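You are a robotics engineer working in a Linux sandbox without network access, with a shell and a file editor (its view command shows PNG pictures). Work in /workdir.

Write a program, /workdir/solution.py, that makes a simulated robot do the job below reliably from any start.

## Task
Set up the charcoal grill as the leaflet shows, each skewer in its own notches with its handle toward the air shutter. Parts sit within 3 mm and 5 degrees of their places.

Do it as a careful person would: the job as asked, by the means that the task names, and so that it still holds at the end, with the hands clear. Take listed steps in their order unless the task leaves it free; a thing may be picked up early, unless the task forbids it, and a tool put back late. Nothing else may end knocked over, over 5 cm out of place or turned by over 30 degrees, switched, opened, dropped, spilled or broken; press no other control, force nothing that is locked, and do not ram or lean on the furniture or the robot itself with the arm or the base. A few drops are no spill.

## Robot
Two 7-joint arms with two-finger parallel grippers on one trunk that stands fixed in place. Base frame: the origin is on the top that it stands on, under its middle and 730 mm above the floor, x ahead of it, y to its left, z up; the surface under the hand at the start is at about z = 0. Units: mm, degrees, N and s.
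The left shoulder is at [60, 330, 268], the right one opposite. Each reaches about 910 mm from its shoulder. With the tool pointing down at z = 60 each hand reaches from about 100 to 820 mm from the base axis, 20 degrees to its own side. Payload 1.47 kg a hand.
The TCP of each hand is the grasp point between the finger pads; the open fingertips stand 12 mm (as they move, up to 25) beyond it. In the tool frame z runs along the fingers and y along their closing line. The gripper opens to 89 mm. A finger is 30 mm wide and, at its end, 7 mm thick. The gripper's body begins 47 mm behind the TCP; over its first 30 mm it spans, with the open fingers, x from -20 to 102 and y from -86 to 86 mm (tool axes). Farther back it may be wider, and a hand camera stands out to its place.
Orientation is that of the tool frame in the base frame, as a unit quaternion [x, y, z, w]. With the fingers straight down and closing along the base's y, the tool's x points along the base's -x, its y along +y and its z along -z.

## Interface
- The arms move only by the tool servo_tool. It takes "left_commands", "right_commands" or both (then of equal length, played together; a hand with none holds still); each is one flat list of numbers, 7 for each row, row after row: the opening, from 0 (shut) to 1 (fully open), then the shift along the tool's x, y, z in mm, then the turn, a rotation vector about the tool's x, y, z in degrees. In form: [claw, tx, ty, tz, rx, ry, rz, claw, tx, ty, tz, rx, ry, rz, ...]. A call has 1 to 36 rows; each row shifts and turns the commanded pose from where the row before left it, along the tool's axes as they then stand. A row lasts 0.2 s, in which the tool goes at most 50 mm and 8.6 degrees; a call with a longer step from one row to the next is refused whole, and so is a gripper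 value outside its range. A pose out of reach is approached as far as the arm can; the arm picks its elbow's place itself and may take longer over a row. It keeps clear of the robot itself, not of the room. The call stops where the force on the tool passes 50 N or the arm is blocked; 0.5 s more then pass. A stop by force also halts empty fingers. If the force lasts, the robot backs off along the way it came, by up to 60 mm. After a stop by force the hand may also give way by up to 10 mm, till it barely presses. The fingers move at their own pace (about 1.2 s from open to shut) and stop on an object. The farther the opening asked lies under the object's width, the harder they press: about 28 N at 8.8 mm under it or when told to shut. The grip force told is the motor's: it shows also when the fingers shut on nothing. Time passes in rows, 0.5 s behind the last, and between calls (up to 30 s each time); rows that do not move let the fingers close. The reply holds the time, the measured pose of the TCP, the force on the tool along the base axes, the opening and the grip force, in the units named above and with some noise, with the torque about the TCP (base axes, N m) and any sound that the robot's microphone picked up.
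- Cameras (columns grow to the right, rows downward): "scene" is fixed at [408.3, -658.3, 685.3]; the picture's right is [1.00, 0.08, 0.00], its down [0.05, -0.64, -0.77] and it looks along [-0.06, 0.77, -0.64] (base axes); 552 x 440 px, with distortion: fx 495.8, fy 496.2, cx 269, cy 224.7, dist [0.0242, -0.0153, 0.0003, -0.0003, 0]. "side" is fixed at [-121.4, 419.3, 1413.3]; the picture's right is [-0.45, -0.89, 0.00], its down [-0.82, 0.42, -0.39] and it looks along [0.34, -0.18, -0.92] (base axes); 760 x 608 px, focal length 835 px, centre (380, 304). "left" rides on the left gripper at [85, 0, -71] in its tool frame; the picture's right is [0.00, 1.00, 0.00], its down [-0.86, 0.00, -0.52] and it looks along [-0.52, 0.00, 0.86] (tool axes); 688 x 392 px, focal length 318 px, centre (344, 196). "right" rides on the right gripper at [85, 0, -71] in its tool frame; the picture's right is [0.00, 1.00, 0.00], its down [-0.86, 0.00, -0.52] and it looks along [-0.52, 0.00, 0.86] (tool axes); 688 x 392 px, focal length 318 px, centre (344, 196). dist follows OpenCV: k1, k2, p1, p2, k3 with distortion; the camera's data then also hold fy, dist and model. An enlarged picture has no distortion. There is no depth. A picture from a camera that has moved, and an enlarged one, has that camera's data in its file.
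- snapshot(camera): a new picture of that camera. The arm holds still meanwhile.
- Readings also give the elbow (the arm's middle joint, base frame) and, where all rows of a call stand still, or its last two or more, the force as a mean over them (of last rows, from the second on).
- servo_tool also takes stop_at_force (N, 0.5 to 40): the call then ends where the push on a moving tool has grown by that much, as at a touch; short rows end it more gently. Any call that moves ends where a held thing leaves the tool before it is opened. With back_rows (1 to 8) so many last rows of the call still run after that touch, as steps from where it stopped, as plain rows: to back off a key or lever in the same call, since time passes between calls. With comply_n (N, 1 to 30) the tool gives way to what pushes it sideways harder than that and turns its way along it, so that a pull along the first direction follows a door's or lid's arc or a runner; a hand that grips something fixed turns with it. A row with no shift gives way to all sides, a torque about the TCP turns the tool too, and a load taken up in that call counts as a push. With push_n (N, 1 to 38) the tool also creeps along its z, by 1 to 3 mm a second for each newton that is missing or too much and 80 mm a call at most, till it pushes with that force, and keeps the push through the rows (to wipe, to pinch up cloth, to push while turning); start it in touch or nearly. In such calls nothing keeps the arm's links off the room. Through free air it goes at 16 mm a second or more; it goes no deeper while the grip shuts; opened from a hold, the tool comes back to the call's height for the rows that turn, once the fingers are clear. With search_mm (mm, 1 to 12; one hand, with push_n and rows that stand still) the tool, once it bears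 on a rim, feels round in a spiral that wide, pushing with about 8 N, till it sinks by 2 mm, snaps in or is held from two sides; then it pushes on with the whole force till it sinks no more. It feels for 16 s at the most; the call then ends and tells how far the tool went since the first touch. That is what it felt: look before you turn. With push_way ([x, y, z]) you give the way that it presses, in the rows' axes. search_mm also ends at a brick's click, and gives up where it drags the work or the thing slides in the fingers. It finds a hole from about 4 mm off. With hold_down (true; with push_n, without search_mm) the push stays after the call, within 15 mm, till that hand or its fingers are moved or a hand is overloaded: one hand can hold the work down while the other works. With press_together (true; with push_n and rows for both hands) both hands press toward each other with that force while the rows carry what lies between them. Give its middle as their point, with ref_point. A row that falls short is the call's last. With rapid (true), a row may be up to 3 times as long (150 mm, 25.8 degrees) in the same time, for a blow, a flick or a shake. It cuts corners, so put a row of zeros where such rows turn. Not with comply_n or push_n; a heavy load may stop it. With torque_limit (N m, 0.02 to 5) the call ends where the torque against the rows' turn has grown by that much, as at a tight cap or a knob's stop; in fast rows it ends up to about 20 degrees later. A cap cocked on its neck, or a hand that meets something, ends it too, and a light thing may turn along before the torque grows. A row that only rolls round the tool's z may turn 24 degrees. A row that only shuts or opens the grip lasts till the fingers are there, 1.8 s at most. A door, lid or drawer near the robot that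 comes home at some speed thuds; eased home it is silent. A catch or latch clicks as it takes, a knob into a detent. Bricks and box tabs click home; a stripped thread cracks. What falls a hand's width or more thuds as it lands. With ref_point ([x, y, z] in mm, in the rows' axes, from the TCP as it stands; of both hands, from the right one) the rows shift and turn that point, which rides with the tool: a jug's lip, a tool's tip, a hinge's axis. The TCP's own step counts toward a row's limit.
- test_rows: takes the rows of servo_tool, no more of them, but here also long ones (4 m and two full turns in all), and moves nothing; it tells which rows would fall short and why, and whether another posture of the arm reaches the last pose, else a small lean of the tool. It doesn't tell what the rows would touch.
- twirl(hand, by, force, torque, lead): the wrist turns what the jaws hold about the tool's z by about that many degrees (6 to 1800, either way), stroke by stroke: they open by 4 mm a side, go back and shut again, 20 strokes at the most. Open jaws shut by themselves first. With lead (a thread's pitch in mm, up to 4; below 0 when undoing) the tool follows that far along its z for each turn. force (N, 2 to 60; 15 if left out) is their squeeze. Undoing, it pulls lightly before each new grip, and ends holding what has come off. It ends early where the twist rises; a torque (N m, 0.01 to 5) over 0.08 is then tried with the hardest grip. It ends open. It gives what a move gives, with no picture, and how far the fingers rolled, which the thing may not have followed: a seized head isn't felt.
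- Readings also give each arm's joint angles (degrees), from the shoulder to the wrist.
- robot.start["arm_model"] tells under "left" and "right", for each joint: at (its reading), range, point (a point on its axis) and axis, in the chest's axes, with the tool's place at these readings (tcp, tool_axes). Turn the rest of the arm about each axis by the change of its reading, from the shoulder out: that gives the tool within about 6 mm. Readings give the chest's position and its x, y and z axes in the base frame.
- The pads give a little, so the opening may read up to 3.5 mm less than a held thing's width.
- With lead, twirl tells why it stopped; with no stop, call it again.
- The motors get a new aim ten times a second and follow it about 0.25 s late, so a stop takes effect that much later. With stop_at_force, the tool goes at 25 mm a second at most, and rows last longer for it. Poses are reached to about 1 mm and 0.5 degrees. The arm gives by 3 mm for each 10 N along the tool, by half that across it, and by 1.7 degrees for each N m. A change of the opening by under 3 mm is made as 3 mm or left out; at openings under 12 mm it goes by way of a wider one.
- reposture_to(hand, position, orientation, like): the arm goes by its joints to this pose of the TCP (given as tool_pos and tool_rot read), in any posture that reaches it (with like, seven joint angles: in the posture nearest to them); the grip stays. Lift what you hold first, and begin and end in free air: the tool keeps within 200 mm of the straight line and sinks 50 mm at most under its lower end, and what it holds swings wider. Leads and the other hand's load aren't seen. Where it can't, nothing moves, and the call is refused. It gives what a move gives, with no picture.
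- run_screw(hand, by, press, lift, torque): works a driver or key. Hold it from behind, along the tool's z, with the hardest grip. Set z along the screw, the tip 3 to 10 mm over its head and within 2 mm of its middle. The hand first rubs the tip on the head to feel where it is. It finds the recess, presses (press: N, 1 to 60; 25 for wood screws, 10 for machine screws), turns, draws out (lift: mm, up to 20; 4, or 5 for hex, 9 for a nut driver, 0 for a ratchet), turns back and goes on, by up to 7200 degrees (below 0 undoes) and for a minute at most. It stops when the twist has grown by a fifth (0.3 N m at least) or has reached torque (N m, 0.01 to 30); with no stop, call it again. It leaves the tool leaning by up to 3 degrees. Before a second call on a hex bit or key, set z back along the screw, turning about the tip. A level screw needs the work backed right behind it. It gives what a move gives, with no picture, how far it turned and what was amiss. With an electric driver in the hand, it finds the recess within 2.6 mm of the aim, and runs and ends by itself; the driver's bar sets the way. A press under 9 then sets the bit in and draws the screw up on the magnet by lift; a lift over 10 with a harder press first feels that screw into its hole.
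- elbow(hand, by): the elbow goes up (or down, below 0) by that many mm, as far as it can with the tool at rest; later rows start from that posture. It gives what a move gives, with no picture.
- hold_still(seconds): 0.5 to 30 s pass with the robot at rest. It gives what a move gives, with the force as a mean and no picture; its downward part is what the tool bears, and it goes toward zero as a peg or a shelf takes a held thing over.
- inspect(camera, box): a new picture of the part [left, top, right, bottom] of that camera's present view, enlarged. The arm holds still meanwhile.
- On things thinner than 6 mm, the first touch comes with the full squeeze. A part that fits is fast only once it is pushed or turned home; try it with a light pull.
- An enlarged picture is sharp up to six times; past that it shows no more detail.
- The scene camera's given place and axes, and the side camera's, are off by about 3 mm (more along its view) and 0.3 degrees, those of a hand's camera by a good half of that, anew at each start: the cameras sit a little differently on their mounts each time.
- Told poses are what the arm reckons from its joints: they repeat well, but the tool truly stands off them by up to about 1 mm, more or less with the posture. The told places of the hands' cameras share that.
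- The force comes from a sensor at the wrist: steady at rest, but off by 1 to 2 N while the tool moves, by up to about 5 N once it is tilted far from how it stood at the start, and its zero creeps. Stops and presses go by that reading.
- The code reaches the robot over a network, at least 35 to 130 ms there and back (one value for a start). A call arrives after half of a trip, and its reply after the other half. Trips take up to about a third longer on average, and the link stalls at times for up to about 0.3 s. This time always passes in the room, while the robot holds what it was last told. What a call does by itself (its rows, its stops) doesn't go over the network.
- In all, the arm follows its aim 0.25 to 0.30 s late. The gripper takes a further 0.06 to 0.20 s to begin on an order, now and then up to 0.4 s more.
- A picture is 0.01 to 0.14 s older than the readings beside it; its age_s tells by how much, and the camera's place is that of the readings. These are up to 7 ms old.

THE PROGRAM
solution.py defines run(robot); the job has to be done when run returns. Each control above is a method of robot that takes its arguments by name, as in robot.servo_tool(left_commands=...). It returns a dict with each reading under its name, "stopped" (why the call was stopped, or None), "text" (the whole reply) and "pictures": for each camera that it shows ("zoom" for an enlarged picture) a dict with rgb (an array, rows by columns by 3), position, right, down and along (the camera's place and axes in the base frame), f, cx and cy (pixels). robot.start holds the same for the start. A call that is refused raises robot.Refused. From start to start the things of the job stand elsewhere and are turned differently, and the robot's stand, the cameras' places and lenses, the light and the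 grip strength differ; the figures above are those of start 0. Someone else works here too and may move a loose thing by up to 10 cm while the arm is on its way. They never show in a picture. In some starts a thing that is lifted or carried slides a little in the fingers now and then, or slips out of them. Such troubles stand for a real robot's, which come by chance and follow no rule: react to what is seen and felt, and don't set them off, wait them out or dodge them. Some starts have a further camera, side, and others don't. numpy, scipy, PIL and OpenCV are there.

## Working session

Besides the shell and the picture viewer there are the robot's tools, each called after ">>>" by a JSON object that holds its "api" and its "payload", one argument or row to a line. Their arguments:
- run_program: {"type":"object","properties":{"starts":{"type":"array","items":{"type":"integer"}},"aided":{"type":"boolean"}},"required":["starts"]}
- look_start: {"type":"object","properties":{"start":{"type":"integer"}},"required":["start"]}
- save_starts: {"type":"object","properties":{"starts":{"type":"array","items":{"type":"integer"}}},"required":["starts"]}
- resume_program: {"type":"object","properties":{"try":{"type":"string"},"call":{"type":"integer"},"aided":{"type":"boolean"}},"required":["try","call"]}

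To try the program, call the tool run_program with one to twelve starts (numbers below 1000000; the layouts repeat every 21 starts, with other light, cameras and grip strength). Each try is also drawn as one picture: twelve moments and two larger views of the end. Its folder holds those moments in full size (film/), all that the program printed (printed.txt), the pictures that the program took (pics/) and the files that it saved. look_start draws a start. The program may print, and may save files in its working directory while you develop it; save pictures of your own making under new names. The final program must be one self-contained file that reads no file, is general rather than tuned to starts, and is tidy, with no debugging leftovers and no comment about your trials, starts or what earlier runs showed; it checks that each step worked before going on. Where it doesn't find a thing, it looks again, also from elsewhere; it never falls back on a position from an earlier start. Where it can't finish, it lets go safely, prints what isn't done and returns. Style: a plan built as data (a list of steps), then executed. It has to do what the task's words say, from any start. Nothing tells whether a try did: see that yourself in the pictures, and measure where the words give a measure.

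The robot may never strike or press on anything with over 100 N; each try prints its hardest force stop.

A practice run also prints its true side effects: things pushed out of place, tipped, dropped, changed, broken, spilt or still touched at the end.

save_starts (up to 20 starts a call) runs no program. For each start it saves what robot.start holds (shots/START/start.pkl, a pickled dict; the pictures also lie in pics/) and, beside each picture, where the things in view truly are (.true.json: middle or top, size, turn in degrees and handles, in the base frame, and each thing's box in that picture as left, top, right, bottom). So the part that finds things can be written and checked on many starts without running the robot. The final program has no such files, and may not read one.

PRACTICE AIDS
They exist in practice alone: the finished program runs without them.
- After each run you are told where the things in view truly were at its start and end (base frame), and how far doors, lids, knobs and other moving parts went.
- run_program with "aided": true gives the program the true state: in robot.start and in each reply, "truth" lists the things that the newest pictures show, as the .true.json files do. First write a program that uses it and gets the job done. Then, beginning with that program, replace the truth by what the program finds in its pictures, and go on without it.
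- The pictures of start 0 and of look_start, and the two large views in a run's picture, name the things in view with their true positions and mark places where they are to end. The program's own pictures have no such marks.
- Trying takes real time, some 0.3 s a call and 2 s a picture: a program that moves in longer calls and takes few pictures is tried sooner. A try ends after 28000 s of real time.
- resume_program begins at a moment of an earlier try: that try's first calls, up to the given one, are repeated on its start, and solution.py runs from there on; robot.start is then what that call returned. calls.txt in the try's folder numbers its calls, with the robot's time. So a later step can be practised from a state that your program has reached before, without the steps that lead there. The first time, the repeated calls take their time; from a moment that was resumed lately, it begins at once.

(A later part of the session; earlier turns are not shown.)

```bash
cd /workdir; cat src/d_search* src/f_body*
```

```text
class Chart:
    """What some pictures show of a region besides the known things, as maps from above at any height."""

    CELL, WAYS = 4, 12

    def __init__(self, pictures, low, high, known=()):
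        self.pictures, self.known, self.low = pictures, known, np.array(low, float)
        xs, ys = (np.arange(a, b, self.CELL) for a, b in zip(low, high))
        self.grid = np.stack(np.meshgrid(xs, ys, [0.0], indexing='ij'), -1)[:, :, 0]
        self.seen, self.maps = {}, {}

    def weights(self, z):
        """How much each picture counts in each cell at this height."""
        if z not in self.seen:
            coarse = self.grid[1::3, 1::3] + z * Z
            screens = solids(thing for thing in self.known if thing.kind.tall)
            self.seen[z] = [p.sees(coarse.reshape(-1, 3), screens).reshape(coarse.shape[:2]) for p in self.pictures]
        seen = np.array([cv2.resize(np.float32(s), self.grid.shape[1::-1]) for s in self.seen[z]])
        return zip(self.pictures, seen / (seen.sum(0) + 0.4))

    @cached_property
    def strange_edges(self):
        """For each picture, the edge pixels that belong to none of the known things."""
        strange = {}
        for picture in self.pictures:
            mask = np.zeros(picture.size, np.uint8)
            for thing in self.known:
                points, _, shows = thing.kind.shape.outline(apply(inv(thing.pose), picture.pose[:3, 3]))
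                points = apply(thing.pose, points[shows])
                mask[tuple(np.rint(picture.pixels(points[picture.sees(points)])[0]).astype(int).T)] = 1
            free = cv2.dilate(mask, None)[tuple(picture.edge_pixels[0].T)] == 0
            strange[picture] = [values[free] for values in picture.edge_pixels]
        return strange

    def edges(self, z):
        """For each direction, the map of the edges that run that way."""
        if z not in self.maps:
            total = 0
            for picture, weight in self.weights(z):
                pixels, tangents, strengths = self.strange_edges[picture]
                points = picture.on_level(pixels, z)
                ways = picture.on_level(pixels + tangents, z) - points
                ways = np.rint(np.arctan2(ways[:, 1], ways[:, 0]) / np.pi * self.WAYS).astype(int) % self.WAYS
                cells = np.rint((points - self.low) / self.CELL).astype(int)
                inside = (cells >= 0).all(1) & (cells < weight.shape).all(1)
                layer = np.zeros((*weight.shape, self.WAYS), np.float32)
                np.maximum.at(layer, (*cells[inside].T, ways[inside]), strengths[inside])
                layer = np.maximum(layer, 0.7 * np.maximum(np.roll(layer, 1, 2), np.roll(layer, -1, 2)))
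                total = total + weight[..., None] * np.maximum(layer, 0.7 * cv2.dilate(layer, None))
            self.maps[z] = np.moveaxis(total - 0.5 * cv2.blur(total, (9, 9)), 2, 0).copy()
        return self.maps[z]

    def colour(self, z, index):
        """The map of a colour of the palette."""
        if (z, index) not in self.maps:
            points = self.grid + z * Z
            self.maps[z, index] = sum(weight * likeness(sample(p.colour, p.pixels(points)[0]), index) for p, weight in self.weights(z))
        return self.maps[z, index]

    def total(self, marks, yaw):
        """With a thing's origin in each cell and at this yaw, the mean of the maps under its marks."""
        rows, columns = self.grid.shape[:2]
        total, turn = np.zeros((rows, columns), np.float32), pose(z=yaw)[:2, :2] / self.CELL
        for point, way, colour in marks:
            i, j = np.rint(turn @ point[:2]).astype(int)
            z = 6 * round(point[2] / 6)
            if abs(i) < rows and abs(j) < columns:
                layer = self.colour(z, colour) if way is None else self.edges(z)[round((way + yaw) / 180 * self.WAYS) % self.WAYS]
                total[max(-i, 0):rows + min(-i, 0), max(-j, 0):columns + min(-j, 0)] += (
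                    layer[max(i, 0):rows + min(i, 0), max(j, 0):columns + min(j, 0)])
        return total / max(len(marks), 1)

    def gaps(self, z, obstacles):
        """How far each cell at this height is from the obstacles."""
        coarse = self.grid[1::3, 1::3] + z * Z
        gaps = clearance(obstacles, coarse.reshape(-1, 1, 3), enough=100.0).reshape(coarse.shape[:2])
        return cv2.resize(gaps, self.grid.shape[1::-1])

    def candidates(self, kind, rest, allowed):
        """The best few ground poses in the allowed cells for a thing lying as rest, each with its score."""
        edges, faces, beside = top_view(kind.shape, rest)
        size = max(norm(point[:2]) for point, *_ in edges)
        period = 180 if len(kind.twins) > 1 and np.allclose(rest[:3, :3], np.eye(3)) else 360
        yaws = np.linspace(0, period, int(period * np.clip(size / 400, 1 / 6, 1 / 2.5)), endpoint=False)
        peaks, found = [], []
        for yaw in yaws:
            tint = np.maximum(self.total(faces, yaw) - 0.5 * self.total(beside, yaw), 0)
            score = self.total(edges, yaw) * np.sqrt(cv2.dilate(tint, None) + 0.02) * allowed
            for _ in range(4):
                i, j = np.unravel_index(score.argmax(), score.shape)
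                peaks.append((score[i, j], self.grid[i, j], yaw))
                score[max(i - 5, 0):i + 6, max(j - 5, 0):j + 6] = -1
        for peak in sorted(peaks, key=lambda peak: -peak[0]):
            if len(found) < 8 and all(norm(peak[1] - at) > 22 or 30 < (peak[2] - yaw) % period < period - 30 for _, at, yaw in found):
                found.append(peak)
        return [(score, pose(at, z=yaw)) for score, at, yaw in found]


def top_view(shape, T):
    """What to look for from above, as (point, heading, colour): the edges, the faces, and spots just beside the shape."""
    def some(rows, count):
        return np.random.default_rng(0).permutation(np.flatnonzero(rows))[:count]

    eye = apply(inv(T), T[:3, 3] + 2000 * Z)
    points, sides, shows = shape.outline(eye)
    points, sides, ways = apply(T, points), sides @ T[:3, :3].T, shape.edges[:, 3:6] @ T[:3, :3].T
    shows &= np.abs(ways[:, 2]) < 0.6
    beside = points + 7 * sides
    outside = shows & ~hidden_by(shape.boxes, apply(inv(T), beside - 300 * Z), eye, 3)
    colour = np.bincount(shape.face_colours).argmax()
    return ([(points[i], heading(ways[i]), None) for i in some(shows, 50)],
            [(apply(T, shape.faces[i]), None, shape.face_colours[i]) for i in some(shape.facing(eye), 25)],
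            [(beside[i], None, colour) for i in some(outside, 15)])


def has_room(kind, T, others):
    """Whether a thing can lie like that: on something, not inside anything, and not in the place of one of its kind."""
    gap = clearance([TABLE, *solids(others)], apply(T, kind.shape.faces)[None])[0]
    middle = apply(T, kind.shape.faces.mean(0))[None, None]
    return -4 < gap < 13 and clearance(solids(t for t in others if t.kind is kind), middle)[0] > 5


def measure(kind, T, pictures, spread, others, about=None):
    """Fits a thing to the pictures. Returns its pose, how sure that is and how much of it shows (both 0 to 1)."""
    T, strength, count = fit(kind.shape, T, pictures, spread, solids(others), about)
    tint, share = colour_match(kind.shape, T, pictures, solids(others))
    if DEBUG: DEBUG.append((strength, count, tint, share, T))  #D
    return T, strength * count / (count + 15) * math.sqrt(tint), share


def find(kind, pictures, low, high, others, supports=()):
    """The pose in a region, on the table or on a support, in which a thing fits the pictures best, and how sure it is."""
    options = []
    for level in {0}.union(*(thing.kind.levels for thing in supports)):
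        under = [thing for thing in supports if level in thing.kind.levels]
        chart = Chart(pictures, low, high, [thing for thing in others if thing not in under])
        allowed = (chart.gaps(level + 3, solids(chart.known)) > 0) & (chart.gaps(level, solids(under) or [TABLE]) < 40)
        options += [(score, raised(ground, level), rest) for rest in kind.rests if allowed.any()
                    for score, ground in chart.candidates(kind, raised(rest, level), allowed)]
    options = sorted((o for o in options if has_room(kind, o[1] @ o[2], others)), key=lambda option: -option[0])

    def measured(ground, rest):
        spread = (2.5, 2.5, 2.5 if kind.grasps else 0.5, *kind.wobble, 1.5)
        T, sureness, _ = measure(kind, ground @ rest, pictures, spread, others, ground @ pose(rest[2, 3] * Z))
        return sureness, T @ inv(rest), rest

    def best(count):
        return sorted(found, key=lambda option: -option[0])[:count]

    found = [measured(ground, rest) for score, ground, rest in options[:8] if score > 0.55 * options[0][0]]
    for _, ground, rest in best(2):
        found.append(measured(slid(kind.shape, ground @ rest, pictures, solids(others), 35) @ inv(rest), rest))
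    for _, ground, rest in best(1) if len(kind.twins) == 1 else ():
        found.append(measured(ground @ HALF_TURN, rest))
    return next(((ground @ rest, sureness) for sureness, ground, rest in best(1)), (None, 0.0))


def table_colour(pictures):
    grid = np.stack(np.meshgrid(np.arange(100, 700, 10), np.arange(-400, 520, 10), [0]), -1).reshape(-1, 3)
    return np.median(np.vstack([sample(p.colour, p.pixels(grid[p.sees(grid)])[0][None])[0]
                                for p in pictures]), 0)


def table_ends(pictures):
    """The y of the table's right and left end."""
    chart = Chart(pictures, (150, -1000), (700, 1100))
    ys = chart.grid[0, :, 1]
    shown = sum(weight for _, weight in chart.weights(0)).sum(0)
    covered = np.cumsum(np.clip(chart.colour(0, 0).sum(0) - 0.2 * shown - 1, -10, 10))
    return ys[covered[ys < 0].argmin()], ys[covered.argmax()]


def camera_mount(pictures):
    """Where a camera sits on its tool, from the open fingers in its pictures."""
    start, views = pose(-CAMERA[:3, 3]), [copy.copy(picture) for picture in pictures]
    for picture in views:
        picture.tool, picture.fingers = start, picture.fingers[:0]
    return inv(fit(finger_shape(), start, views, (1.3, 1.3, 1.3, 0.15, 0.15, 0.15), about=AS_IS)[0]) @ start @ CAMERA


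# ---------------------------------------------------------------- moving

class Trouble(Exception):
    """A try at a step went wrong; the step can be tried again."""


class Dropped(Trouble):
    pass


class Hand:
    """One arm with its gripper and its camera."""

    def __init__(self, name, start):
        self.name, self.side = name, 1 if name == 'left' else -1
        self.arm = Arm(start['arm_model'][name], np.array(start['chest position']))
        self.mount, self.table_colour = CAMERA, None
        self.asked = FULL_OPENING
        self.load = self.grasp = self.grip = None       # the thing held, by which grasp, and its pose in the tool frame
        self.read(start)

    def read(self, reply):
        self.tool = frame(reply[self.name + '_tool_pos'], *Rotation.from_quat(reply[self.name + '_tool_rot']).as_matrix().T)
        self.joints = np.array(reply[self.name + '_joint angles'])
        self.opening = reply[self.name + '_grip_width']
        self.force, self.moment = np.array(reply[self.name + '_ft_force']), np.array(reply[self.name + '_moment'])
        if self.load:
            self.load.pose = self.tool @ self.grip


class Body:
    """Moves the two arms clear of each other, the room and the things."""

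    def __init__(self, robot):
        self.robot = robot
        self.hands = [Hand(name, robot.start) for name in ('left', 'right')]
        self.things = []
        self.walls = [(AS_IS, np.array([box((760, 1000), 2000, (0, 1500)), box(1000, (715, 1000), (0, 1500))]))]
        self.unseen = [(AS_IS, np.array([box((480, 760), 900, (0, 280)), box((130, 480), 900, (0, 150))]))]

    def other(self, hand):
        return next(other for other in self.hands if other is not hand)

    def call(self, control, **arguments):
        """Calls a control of the robot and takes in its readings. Returns why it was stopped, or None."""
        reply = getattr(self.robot, control)(**arguments)
        for hand in self.hands:
            hand.read(reply)
        trace(self, control, arguments, reply)  #D
        for hand in self.hands:
            if hand.load and (hand.opening < hand.grasp.width - 5 or 'left the' in (reply['stopped'] or '')):
                thing, hand.load = hand.load, None
                raise Dropped(f'the {thing.name} slipped out of the fingers')
        return reply['stopped']

    def gaps(self, hand, joints, opening, other_joints=None, ignoring=()):
        """For each posture, the least distance of the gripper and its load, and of the arm, from everything else."""
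        other = self.other(hand)
        obstacles = [TABLE, TRUNK, other.arm.column, *self.walls, *self.unseen,
                     *solids(thing for thing in self.things if thing is not hand.load and thing not in ignoring)]
        points, radii = hand_points(round(opening))
        if hand.load:
            carried = apply(hand.grip, hand.load.kind.shape.points)
            points, radii = np.vstack([points, carried]), np.r_[radii, np.zeros(len(carried))]
        tools, balls, sizes = hand.arm.link_spheres(joints)
        other_tool, other_balls, _ = other.arm.link_spheres(other.joints if other_joints is None else other_joints)
        obstacles.append((other_tool[0], np.array([box((-60, 110), 88, (-150, 25))])))
        points = apply(tools, points)
        return (np.minimum(clearance(obstacles + [hand.arm.column], points, radii), ball_gaps(points[:, ::5], 10, other_balls[0], sizes)),
                np.minimum(clearance(obstacles, balls, sizes), ball_gaps(balls, sizes, other_balls[0], sizes)))

    def route(self, hand, goal):
        """The postures of the shortest free way that is found to the goal posture, or None."""
        @lru_cache(None)
        def free(a, b):
            steps = np.linspace(a, b, int(np.abs(np.subtract(b, a)).max() / 3) + 2)
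            gaps = np.minimum(*self.gaps(hand, steps, hand.opening))
            ramp = np.arange(len(steps)) * 2
            return (gaps >= np.minimum(np.minimum(gaps[0] + ramp, gaps[-1] + ramp[::-1]) - 2.5, 18)).all()

        def higher(joints):
            tool = hand.arm.forward(joints)[0][0]
            postures, strains = hand.arm.solve([raised(tool, by) for by in (70, 150, 250)], joints)
            folded = [np.r_[joints[0], lean, 0, bend, 0, 180 - lean - bend, joints[6]] for lean, bend in FOLDED]
            return [tuple(q) for q in (joints, *postures[strains < np.inf], *folded)]

        if free(tuple(hand.joints), tuple(goal)):
            return [goal]
        starts, ends = higher(hand.joints), higher(goal)
        ways = [(starts[0], a, b, ends[0]) for a in starts for b in ends]
        ways += [(starts[0], tuple(np.add(a, b) / 2), ends[0]) for a, b in zip(starts[:0:-1], ends[:0:-1])]
        for way in sorted(ways, key=lambda way: norm(np.diff(way, axis=0) * EFFORT, axis=1).sum()):
            if all(self.roomy(hand, q) for q in way[1:-1] if q not in (way[0], way[-1])) and all(map(free, way, way[1:])):
                return [np.array(b) for a, b in zip(way, way[1:]) if a != b]
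        return None

    def roomy(self, hand, joints):
        return np.minimum(*self.gaps(hand, joints, hand.opening))[0] > 18

    def travel(self, hand, goal, joints=None):
        """Takes the tool to a pose by way of free air, in the given posture or the usual one."""
        if joints is None:
            joints, strain = (values[0] for values in hand.arm.solve(goal))
            if strain == np.inf:
                raise Trouble(f'the {hand.name} arm does not reach there')
        way = self.route(hand, joints)
        if way is None:
            raise Trouble(f'the {hand.name} arm has no free way')
        stations = []
        for a, b in zip([hand.joints, *way], way):
            stations += list(np.linspace(a, b, int(np.abs((b - a) * EFFORT).max() / 60) + 2)[1:])
        for station in stations:
            T = goal if station is stations[-1] else hand.arm.forward(station)[0][0]
            try:
                stopped = self.call('reposture_to', hand=hand.name, position=T[:3, 3].tolist(), like=station.tolist(),
                                    orientation=Rotation.from_matrix(T[:3, :3]).as_quat().tolist())
            except self.robot.Refused as e:
                note('refused', e)  #D
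                stopped = self.follow(hand, [*hand.arm.forward(np.linspace(hand.joints, station, 8)[1:-1])[0], T])
            if stopped:
                raise Trouble(f'the {hand.name} arm was stopped on its way: {stopped}')

    def follow(self, hand, poses, step=20.0, **options):
        """Moves the tool along straight lines through the poses, step mm a row. Returns why it was stopped, or None."""
        rows = []
        for A, B in zip([hand.tool, *poses], poses):
            whole = offset(A, B)
            count = max(1, math.ceil(max(norm(whole[:3]) / step, norm(whole[3:]) / 6)))
            between = [A @ nudge(whole * i / count) for i in range(count + 1)]
            rows += [[hand.asked / FULL_OPENING, *offset(a, b)] for a, b in zip(between, between[1:])]
        for first in range(0, len(rows), 36):
            stopped = self.call('servo_tool', **{hand.name + '_commands': np.ravel(rows[first:first + 36]).tolist()}, **options)
            if stopped:
                return stopped
        return None

    def move(self, hand, goal, step=20.0, exact=False):
        """Moves the tool straight through free air; exact takes out what is left of the arm's own error."""
        for _ in range(3 if exact else 1):
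            stopped = self.follow(hand, [goal], step)
            if stopped:
                raise Trouble(f'the {hand.name} arm was stopped: {stopped}')
            error = offset(hand.tool, goal)
            if norm(error[:3]) < 0.2 and norm(error[3:]) < 0.1:
                break
        if norm(error[:3]) > 4 or norm(error[3:]) > 3:
            raise Trouble(f'the {hand.name} arm falls short')

    def set_fingers(self, hand, opening):
        hand.asked = opening
        self.call('servo_tool', **{hand.name + '_commands': [opening / FULL_OPENING, 0, 0, 0, 0, 0, 0]})

    def parking(self, hand):
        """The posture in which an arm is out of the other one's way and sight."""
        postures = np.array([(hand.arm.sense * hand.side * turn, lean, 0, bend, 0, 180 - lean - bend, hand.joints[6])
                             for turn, lean, bend in ((105, 0, 85), (100, -25, 115), (50, -25, 115))])
        room = clearance(self.walls, apply(hand.arm.forward(postures)[0], hand_points(FULL_OPENING)[0]))
        return postures[np.argmax(room > 30)]

    def park(self, hand):
        joints = self.parking(hand)
        if np.abs(joints - hand.joints).max() > 10:
            self.travel(hand, hand.arm.forward(joints)[0][0], joints)

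    def reach(self, hand, goals, costs):
        """Takes the tool to the one of the goals that costs least, with the way there. Returns its index, or None."""
        joints, strains = hand.arm.solve(goals)
        totals = costs + strains + norm((joints - hand.joints) * EFFORT, axis=1) / 80
        for i in np.argsort(totals)[:25]:
            if totals[i] < np.inf and self.roomy(hand, joints[i]) and self.route(hand, joints[i]):
                self.travel(hand, goals[i], joints[i])
                return i
        return None
```

```bash
cd /workdir; cat src/g_scene* src/h_job*; cat dev/hooks.py dev/build.py
```

```text
# ---------------------------------------------------------------- keeping track of the things

SURE = 0.16         # a fit with less sureness than this is not trusted
STATIONS = ((420, -60, 180), (420, 240, 180), (400, 530, 180), (240, 560, 0), (250, 130, 0))    # x, y to the own side, heading


class Eyes:
    """Finds the things with the hand cameras and keeps their poses up to date."""

    def __init__(self, body):
        self.body, self.things = body, body.things
        self.low = self.high = None     # the corners of the table

    def others(self, thing):
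        return [other for other in self.things if other is not thing]

    def picture(self, hand):
        self.body.call('hold_still', seconds=0.7)
        picture = Picture(self.body.robot.snapshot(camera=hand.name)['pictures'][hand.name], hand.tool, hand.opening, hand.mount)
        if hand.table_colour is not None:
            picture.balance(hand.table_colour)
        keep(self, hand, picture)  #D
        return picture

    def overview(self, hand):
        """Pictures of the hand's side of the table from high above. The first ones also calibrate its camera."""
        self.body.park(self.body.other(hand))
        pictures = []
        for x, y, toward in STATIONS:
            spot = np.array([x, y * hand.side, 0.0])
            goals = [view(spot + z * Z + out * X, spot, toward + turn) for z in (520, 470) for out in (0, 70) for turn in (0, 30, -30)]
            if self.body.reach(hand, goals, np.arange(len(goals)) / 2) is not None:
                pictures.append(self.picture(hand))
        if hand.table_colour is None:
            hand.table_colour = table_colour(pictures)
            for picture in pictures:
                picture.balance(hand.table_colour)
            hand.mount = camera_mount(pictures)
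            for picture in pictures:
                picture.mount = hand.mount
        return pictures

    def survey(self, wanted):
        """Finds all the things, given as (name, kind, the kind of thing that it may lie on)."""
        pictures = [picture for hand in self.body.hands for picture in self.overview(hand)]
        right, left = table_ends(pictures)
        self.low, self.high = np.array([20, right + 10]), np.array([730, left - 10])
        self.body.walls = [(AS_IS, np.array([box((760, 1000), 2000, (0, 1500)), box(1000, (left + 225, 2000), (0, 1500))]))]
        for name, kind, support in wanted:
            T, sureness = find(kind, pictures, self.low, self.high, self.things, [t for t in self.things if t.kind is support])
            if T is None:
                raise Trouble(f'the {name} is not to be seen')
            self.things.append(Thing(name, kind, T))
            report(self.things[-1], sureness)  #D
        self.body.unseen = []

    def look(self, hand, point, distance, count=2):
        """Pictures of a point from several directions."""
        self.body.park(self.body.other(hand))
        ways = [(pose(z=toward) @ pose(y=-lean))[:3, 2] for toward in range(0, 360, 30) for lean in (15, 35)]
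        towards = np.repeat(range(0, 360, 30), 2)
        goals = [view(point + distance * way, point + 0.12 * distance * pose(z=toward)[:3, 0], toward) for way, toward in zip(ways, towards)]
        tall = [thing for thing in self.things if thing.kind.tall and norm(thing.middle - point) > 60]
        around = point + 50 * np.array([X, -X, Y, -Y, Z / 5])
        costs = np.array([sum(hidden_by(boxes, apply(inv(T), around), apply(inv(T), point + distance * way)).sum()
                              for T, boxes in solids(tall)) for way in ways], float)
        pictures = []
        for _ in range(count):
            chosen = self.body.reach(hand, goals, costs)
            if chosen is not None:
                pictures.append(self.picture(hand))
                costs = costs + 10 * np.maximum(np.dot(ways, ways[chosen]) - 0.75, 0) * 4
        return pictures

    def shift(self, thing, T):
        """Gives a thing its new pose; what lies in the grill goes with the grill."""
        for other in self.others(thing):
            if thing.kind is GRILL and other.seated:
                other.pose = T @ inv(thing.pose) @ other.pose
        thing.pose = T

    def check(self, thing, pictures, doubt=2.0):
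        """Fits a thing about where it is thought to be. Returns its pose, the sureness and how much of it shows."""
        rest = min(thing.kind.rests, key=lambda rest: norm(rest[2, :3] - thing.pose[2, :3]))
        spread = (doubt, doubt, doubt / 2 if thing.kind.grasps else 0.3, *thing.kind.wobble, doubt / 2)
        return measure(thing.kind, thing.pose, pictures, spread, self.others(thing), thing.pose @ inv(rest) @ pose(rest[2, 3] * Z))

    def seek(self, thing, pictures, within):
        """Looks for a thing in the pictures, up to so far from where it was. Returns the sureness."""
        others, reach = self.others(thing), within + thing.kind.radius
        low, high = np.maximum(thing.pose[:2, 3] - reach, self.low), np.minimum(thing.pose[:2, 3] + reach, self.high)
        options = [self.check(thing, pictures)[:2], find(thing.kind, pictures, low, high, others, others if thing.kind.grasps else ())]
        T, sureness = max(options, key=lambda option: option[1])
        if sureness > SURE:
            self.shift(thing, T)
        report(thing, sureness)  #D
        return sureness

    def review(self, pictures):
        """Checks all the things that the pictures show well, and finds again those that have been moved."""
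        for thing in self.things:
            if not thing.seated and max(picture.sees(thing.middle[None])[0] for picture in pictures):
                T, sureness, share = self.check(thing, pictures)
                if share > 0.6 and sureness > SURE:
                    self.shift(thing, T)
                elif share > 0.6:
                    self.seek(thing, pictures, 110)

    def nearest_hand(self, point):
        return min(self.body.hands, key=lambda hand: abs(norm(point[:2] - hand.arm.shoulder[:2]) - 380))

    def locate(self, thing):
        """Looks at a thing from near by; where it is gone, from higher up, and then over the whole table."""
        for distance, within in ((260, 40), (400, 150)):
            pictures = self.look(self.nearest_hand(thing.middle), thing.middle, distance)
            if pictures and self.seek(thing, pictures, within) > SURE:
                return self.review(pictures)
        pictures += [picture for hand in self.body.hands for picture in self.overview(hand)]
        self.review(pictures)
        if self.seek(thing, pictures, 2000) <= SURE:
            raise Trouble(f'the {thing.name} is not to be seen')


# ---------------------------------------------------------------- the job

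@dataclass(eq=False)
class Step:
    name: str
    kind: Kind
    place: np.ndarray       # in the grill's frame
    entry: float            # how high above its place the part first comes near the grill
    drop: float = 0.0       # how far it slides down its guides by itself


SCENE = [('grill', GRILL, None), ('leaflet', LEAFLET, None), ('rail holder', HOLDER, None), ('shutter stand', STAND, None),
         ('plate', PLATE, None), ('grate', GRATE, None), ('pepper skewer', PEPPER, PLATE), ('chicken skewer', CHICKEN, PLATE),
         ('meatball skewer', MEATBALL, PLATE), ('rail', RAIL, HOLDER), ('rail', RAIL, HOLDER),
         ('charcoal stick', CHARCOAL, PLATE), ('charcoal stick', CHARCOAL, PLATE), ('air shutter', SHUTTER, PLATE)]

PLAN = [
    Step('air shutter into its guides', SHUTTER, pose((0, -70, 14)), entry=48, drop=29),
    Step('grate onto the ledges', GRATE, pose((0, 0, 66)), entry=46.2),
    Step('first charcoal stick onto the grate', CHARCOAL, pose((-61.2, 0, 85), z=90), entry=6),
    Step('second charcoal stick onto the grate', CHARCOAL, pose((61.2, 0, 85), z=90), entry=6),
    Step('back rail into its brackets', RAIL, pose((0, 58.5, 112.2)), entry=10.4),
    Step('front rail into its brackets', RAIL, pose((0, -58.5, 112.2)), entry=10.4),
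    Step('chicken skewer into the left notches', CHICKEN, pose((-65, 0, 130)), entry=8),
    Step('pepper skewer into the middle notches', PEPPER, pose((0, 0, 130)), entry=8),
    Step('meatball skewer into the right notches', MEATBALL, pose((65, 0, 130)), entry=8),
]
APPROACH = 60       # the hand comes down on a thing, and leaves it, by this much
CARRY = 150         # the height at which a part's lowest point comes over the grill


class Job:
    def __init__(self, robot):
        self.body = Body(robot)
        self.eyes = Eyes(self.body)
        self.things = self.body.things

    @property
    def grill(self):
        return self.things[0]

    def costs(self, hand, thing, poses, grasps, rise):
        """How awkward each grasp is (inf: impossible) on the thing in each of the poses, and up to rise mm above them."""
        body, other = self.body, self.body.other(hand)
        tools = np.array([T @ grasp.tool for T in poses for grasp in grasps])
        joints, costs = hand.arm.solve(tools)
        rows = np.flatnonzero(costs < np.inf)
        if len(rows):
            costs[rows] = np.maximum(costs[rows], hand.arm.solve(pose(rise * Z) @ tools[rows], joints[rows])[1])
            fingers, links = body.gaps(hand, joints[rows], max(grasp.opening for grasp in grasps), body.parking(other), [thing])
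            costs[rows] += np.where((fingers > 1) & (links > 0), (np.maximum(6 - fingers, 0) / 3) ** 2, np.inf)
        return costs.reshape(len(poses), len(grasps)) + [grasp.cost / 2 for grasp in grasps]

    def choose(self, thing, step):
        """The hand, the grasp and the pose to take the thing to: its place, or else a spot from which that is possible."""
        hands, grasps = self.body.hands, thing.kind.grasps
        places = [raised(self.grill.pose @ step.place @ twin, step.drop) for twin in thing.kind.twins]
        picks = np.array([self.costs(hand, thing, [thing.pose], grasps, APPROACH)[0] for hand in hands])
        puts = np.array([self.costs(hand, thing, places, grasps, step.entry + APPROACH) for hand in hands])
        totals = picks[:, None] + puts
        h, p, g = np.unravel_index(totals.argmin(), totals.shape)
        note('choose', thing.name, hands[h].name, g, p, 'cost', totals.min().round(1), 'pick', picks.min(1).round(1), 'put', puts.min((1, 2)).round(1))  #D
        direct = hands[h], grasps[g], inv(self.grill.pose) @ raised(places[p], -step.drop), True
        if totals.min() < min(picks.min() + puts.min() + 5, ASIDE):
            return direct
        if picks.min() + puts.min() == np.inf:
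            raise Trouble(f'no hand can get at the {thing.name} or at its place')
        puts = puts.min(1)
        useful = np.flatnonzero(np.isin(np.arange(len(grasps)), np.r_[np.argsort(picks.min(0))[:3], np.argsort(puts.min(0))[:3]]))
        for spots in np.array_split(self.free_spots(thing), 4):
            there = np.array([self.costs(hand, thing, spots, [grasps[i] for i in useful], APPROACH) for hand in hands])
            bring, fetch = there + picks[:, None, useful], (there + puts[:, None, useful]).min((0, 2))
            both = bring + fetch[:, None]
            if both.min() < np.inf and both.min() < 2 * (picks.min() + puts.min()) + 8:
                h, s, g = np.unravel_index(both.argmin(), both.shape)
                note('stage', hands[h].name, useful[g], spots[s][:3, 3], both.min())  #D
                return hands[h], grasps[useful[g]], spots[s], False
        if totals.min() == np.inf:
            raise Trouble(f'there is no way to bring the {thing.name} to its place')
        return direct

    def free_spots(self, thing):
        """Poses in which the thing could be laid on the table, those with the most room about them first."""
        eyes = self.eyes
        grid = [(x, y, 0) for x in range(180, 620, 40) for y in np.arange(eyes.low[1] + 130, eyes.high[1] - 130, 40)]
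        spots = np.array([pose(at, z=yaw) @ thing.kind.rests[0] for at in grid for yaw in range(0, 360, 30)])
        obstacles = solids(eyes.others(thing)) + [TRUNK] + [hand.arm.column for hand in self.body.hands]
        room = clearance(obstacles, apply(spots, thing.kind.shape.faces[:60]), enough=70.0)
        merit = room - np.abs(spots[:, 1, 3]) / 8 - np.abs(spots[:, 0, 3] - 400) / 8 + np.random.default_rng(0).uniform(0, 30, len(room))
        return spots[room > 20][np.argsort(-merit[room > 20])][:240]

    def pick(self, hand, thing, grasp):
        body, eyes = self.body, self.eyes
        body.park(body.other(hand))
        joints = hand.arm.solve(thing.pose @ grasp.tool)[0]
        above = raised(thing.pose @ grasp.tool, APPROACH)
        body.travel(hand, above, hand.arm.solve(above, joints)[0][0])
        picture = eyes.picture(hand)
        T, sureness, _ = eyes.check(thing, [picture], 1.5)
        note('before grasp', offset(thing.pose, T), sureness)  #D
        if sureness < SURE or norm(T[:3, 3] - thing.pose[:3, 3]) > 6:
            raise Trouble(f'the {thing.name} has been moved')
        thing.pose, thing.seated = T, False
        body.set_fingers(hand, grasp.opening)
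        body.move(hand, raised(T @ grasp.tool, 35), exact=True)
        if body.follow(hand, [T @ grasp.tool], 4, stop_at_force=5) and hand.tool[2, 3] > (T @ grasp.tool)[2, 3] + 3:
            raise Trouble(f'the fingers met something beside the {thing.name}')
        note('at grasp', offset(T @ grasp.tool, hand.tool))  #D
        body.set_fingers(hand, 0)
        note('width', hand.opening, hand.force)  #D
        if not grasp.width - 4 < hand.opening < grasp.width + 3:
            raise Trouble(f'the fingers missed the {thing.name}')
        miss = offset(inv(grasp.tool), inv(hand.tool) @ T)
        hand.load, hand.grasp, hand.grip = thing, grasp, inv(grasp.tool)
        body.move(hand, raised(hand.tool, APPROACH), 8)
        self.see_load(hand, eyes.picture(hand))

    def see_load(self, hand, picture):
        """Measures how the thing sits in the fingers; they let it shift only in the plane of their pads."""
        thing = hand.load
        pads = hand.tool @ pose((fingertip(hand.grasp.width) - 8) * Z)
        T, sureness, _ = measure(thing.kind, thing.pose, [picture], (2, 0.3, 2, 0.3, 2, 0.3), self.eyes.others(thing), pads)
        note('in hand', offset(inv(hand.grasp.tool), inv(hand.tool) @ T), sureness, hand.force)  #D
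        if sureness < SURE / 2:
            raise Trouble(f'the {thing.name} is not in the fingers as it should be')
        thing.pose, hand.grip = T, inv(hand.tool) @ T

    def lower(self, hand, goal, entry):
        """Lowers the load gently to the goal. Returns by how much it stays above it."""
        tool = goal @ inv(hand.grip)
        self.body.move(hand, raised(tool, entry + 3), 6, exact=True)
        note('entry', offset(raised(tool, entry + 3), hand.tool), hand.force, hand.moment)  #D
        stopped = self.body.follow(hand, [raised(tool, -1.5)], 1.2, stop_at_force=4)
        note('lowered', stopped, offset(goal, hand.load.pose), hand.force, hand.moment)  #D
        return hand.load.pose[2, 3] - goal[2, 3]

    def let_go(self, hand):
        opening, hand.load = hand.grasp.width + 12, None
        self.body.set_fingers(hand, opening)
        self.body.move(hand, raised(hand.tool, APPROACH), 10)
        self.body.set_fingers(hand, FULL_OPENING)

    def insert(self, hand, place, step):
        body, eyes, thing, grill = self.body, self.eyes, hand.load, self.grill
        lowest = apply(place, thing.kind.shape.points)[:, 2].min()
        body.travel(hand, raised(grill.pose @ place @ inv(hand.grip), CARRY - lowest))
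        for height in (CARRY - lowest, step.entry + 6):
            body.move(hand, raised(grill.pose @ place @ inv(hand.grip), height), 10)
            picture = eyes.picture(hand)
            self.see_load(hand, picture)
            T, sureness, _ = eyes.check(grill, [picture], 1.5)
            note('grill', offset(grill.pose, T), sureness)  #D
            if sureness < SURE / 2:
                raise Trouble('the grill has been moved')
            eyes.shift(grill, T)
        if self.lower(hand, raised(grill.pose @ place, step.drop), step.entry - step.drop) > 3:
            note('NOT IN')  #D
        self.let_go(hand)
        thing.pose, thing.seated = grill.pose @ place, True

    def lay_down(self, hand, spot):
        thing = hand.load
        self.body.travel(hand, raised(spot @ inv(hand.grip), APPROACH))
        self.see_load(hand, self.eyes.picture(hand))
        self.lower(hand, spot, 3)
        self.let_go(hand)

    def carry_out(self, step):
        thing = next(thing for thing in self.things if thing.kind is step.kind and not thing.seated)
        for _ in range(4):
            self.eyes.locate(thing)
            hand, grasp, goal, final = self.choose(thing, step)
            self.pick(hand, thing, grasp)
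            if not final:
                self.lay_down(hand, goal)
                continue
            self.insert(hand, goal, step)
            pictures = self.eyes.look(hand, apply(self.grill.pose, (0, -20, 90)), 280)
            self.eyes.shift(self.grill, self.eyes.check(self.grill, pictures)[0])
            T, sureness, share = measure(thing.kind, thing.pose, pictures, (2, 2, 3, 1, 1, 1), self.eyes.others(thing))
            note('PLACED', step.name, offset(thing.pose, T), sureness, share)  #D
            return


def run(robot):
    job = Job(robot)
    job.eyes.survey(SCENE)
    job.eyes.locate(job.grill)
    for step in PLAN:
        job.carry_out(step)


import pickle, time, traceback, sys
np.set_printoptions(precision=2, suppress=True, linewidth=220)
DEBUG = None
LOG = open('log.txt', 'w'); KEPT = []; STATE = dict(clock=0, truth={}, calls=0, cpu=time.process_time())
def note(*a):
    print(f"[{STATE['calls']} {STATE['clock']:.0f}s]", *[round(float(x), 2) if isinstance(x, (float, np.floating)) else x for x in a], file=LOG, flush=True)
def trace(body, control, arguments, reply):
    STATE['clock'] = reply['clock']; STATE['calls'] += 1
    if reply['stopped'] and 'stop_at_force' not in arguments: note('STOPPED', control, reply['stopped'])
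    with open('replies.txt', 'a') as f: print(STATE['calls'], control, {k: (len(v) // 7, np.round(v[:7], 2).tolist()) if 'commands' in k else v for k, v in arguments.items() if k not in ('like', 'position', 'orientation')}, reply['text'].replace('\n', ' | '), file=f)
def keep(eyes, hand, picture):
    STATE['calls'] += 1
    with open('kept.pkl', 'ab') as f:
        pickle.dump(dict(call=STATE['calls'], hand=hand.name, tool=picture.tool, opening=hand.opening, mount=hand.mount, table=hand.table_colour, joints=[h.joints for h in eyes.body.hands],
                         load=hand.load and eyes.things.index(hand.load), things=[(t.name, t.pose, t.seated) for t in eyes.things]), f)
def report(thing, sureness):
    note('seen', thing.name, thing.pose[:3, 3].round(1), round(heading(thing.pose[:, 0]), 1), 'up', thing.pose[2, :3], sureness)
_run = run
def run(robot):
    try: _run(robot)
    except Exception:
        print(traceback.format_exc()[-700:]); note(traceback.format_exc())
    note('cpu', time.process_time() - STATE['cpu'])
import sys,re
parts=['a_geometry','b_shapes','c_arm','c_things','d_vision','d_search','f_body','g_scene','h_job']
s=''.join(open(f'/workdir/src/{p}.py').read() for p in parts)
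if 'final' in sys.argv:
    s=''.join(l for l in s.splitlines(True) if not l.rstrip().endswith('#D'))
else:
    s+=open('/workdir/dev/hooks.py').read()
    for a in sys.argv[1:]: s+='\n'+open(a).read()
compile(s,'solution.py','exec'); open('/workdir/solution.py','w').write(s); print(len(s.splitlines()),'lines')
```

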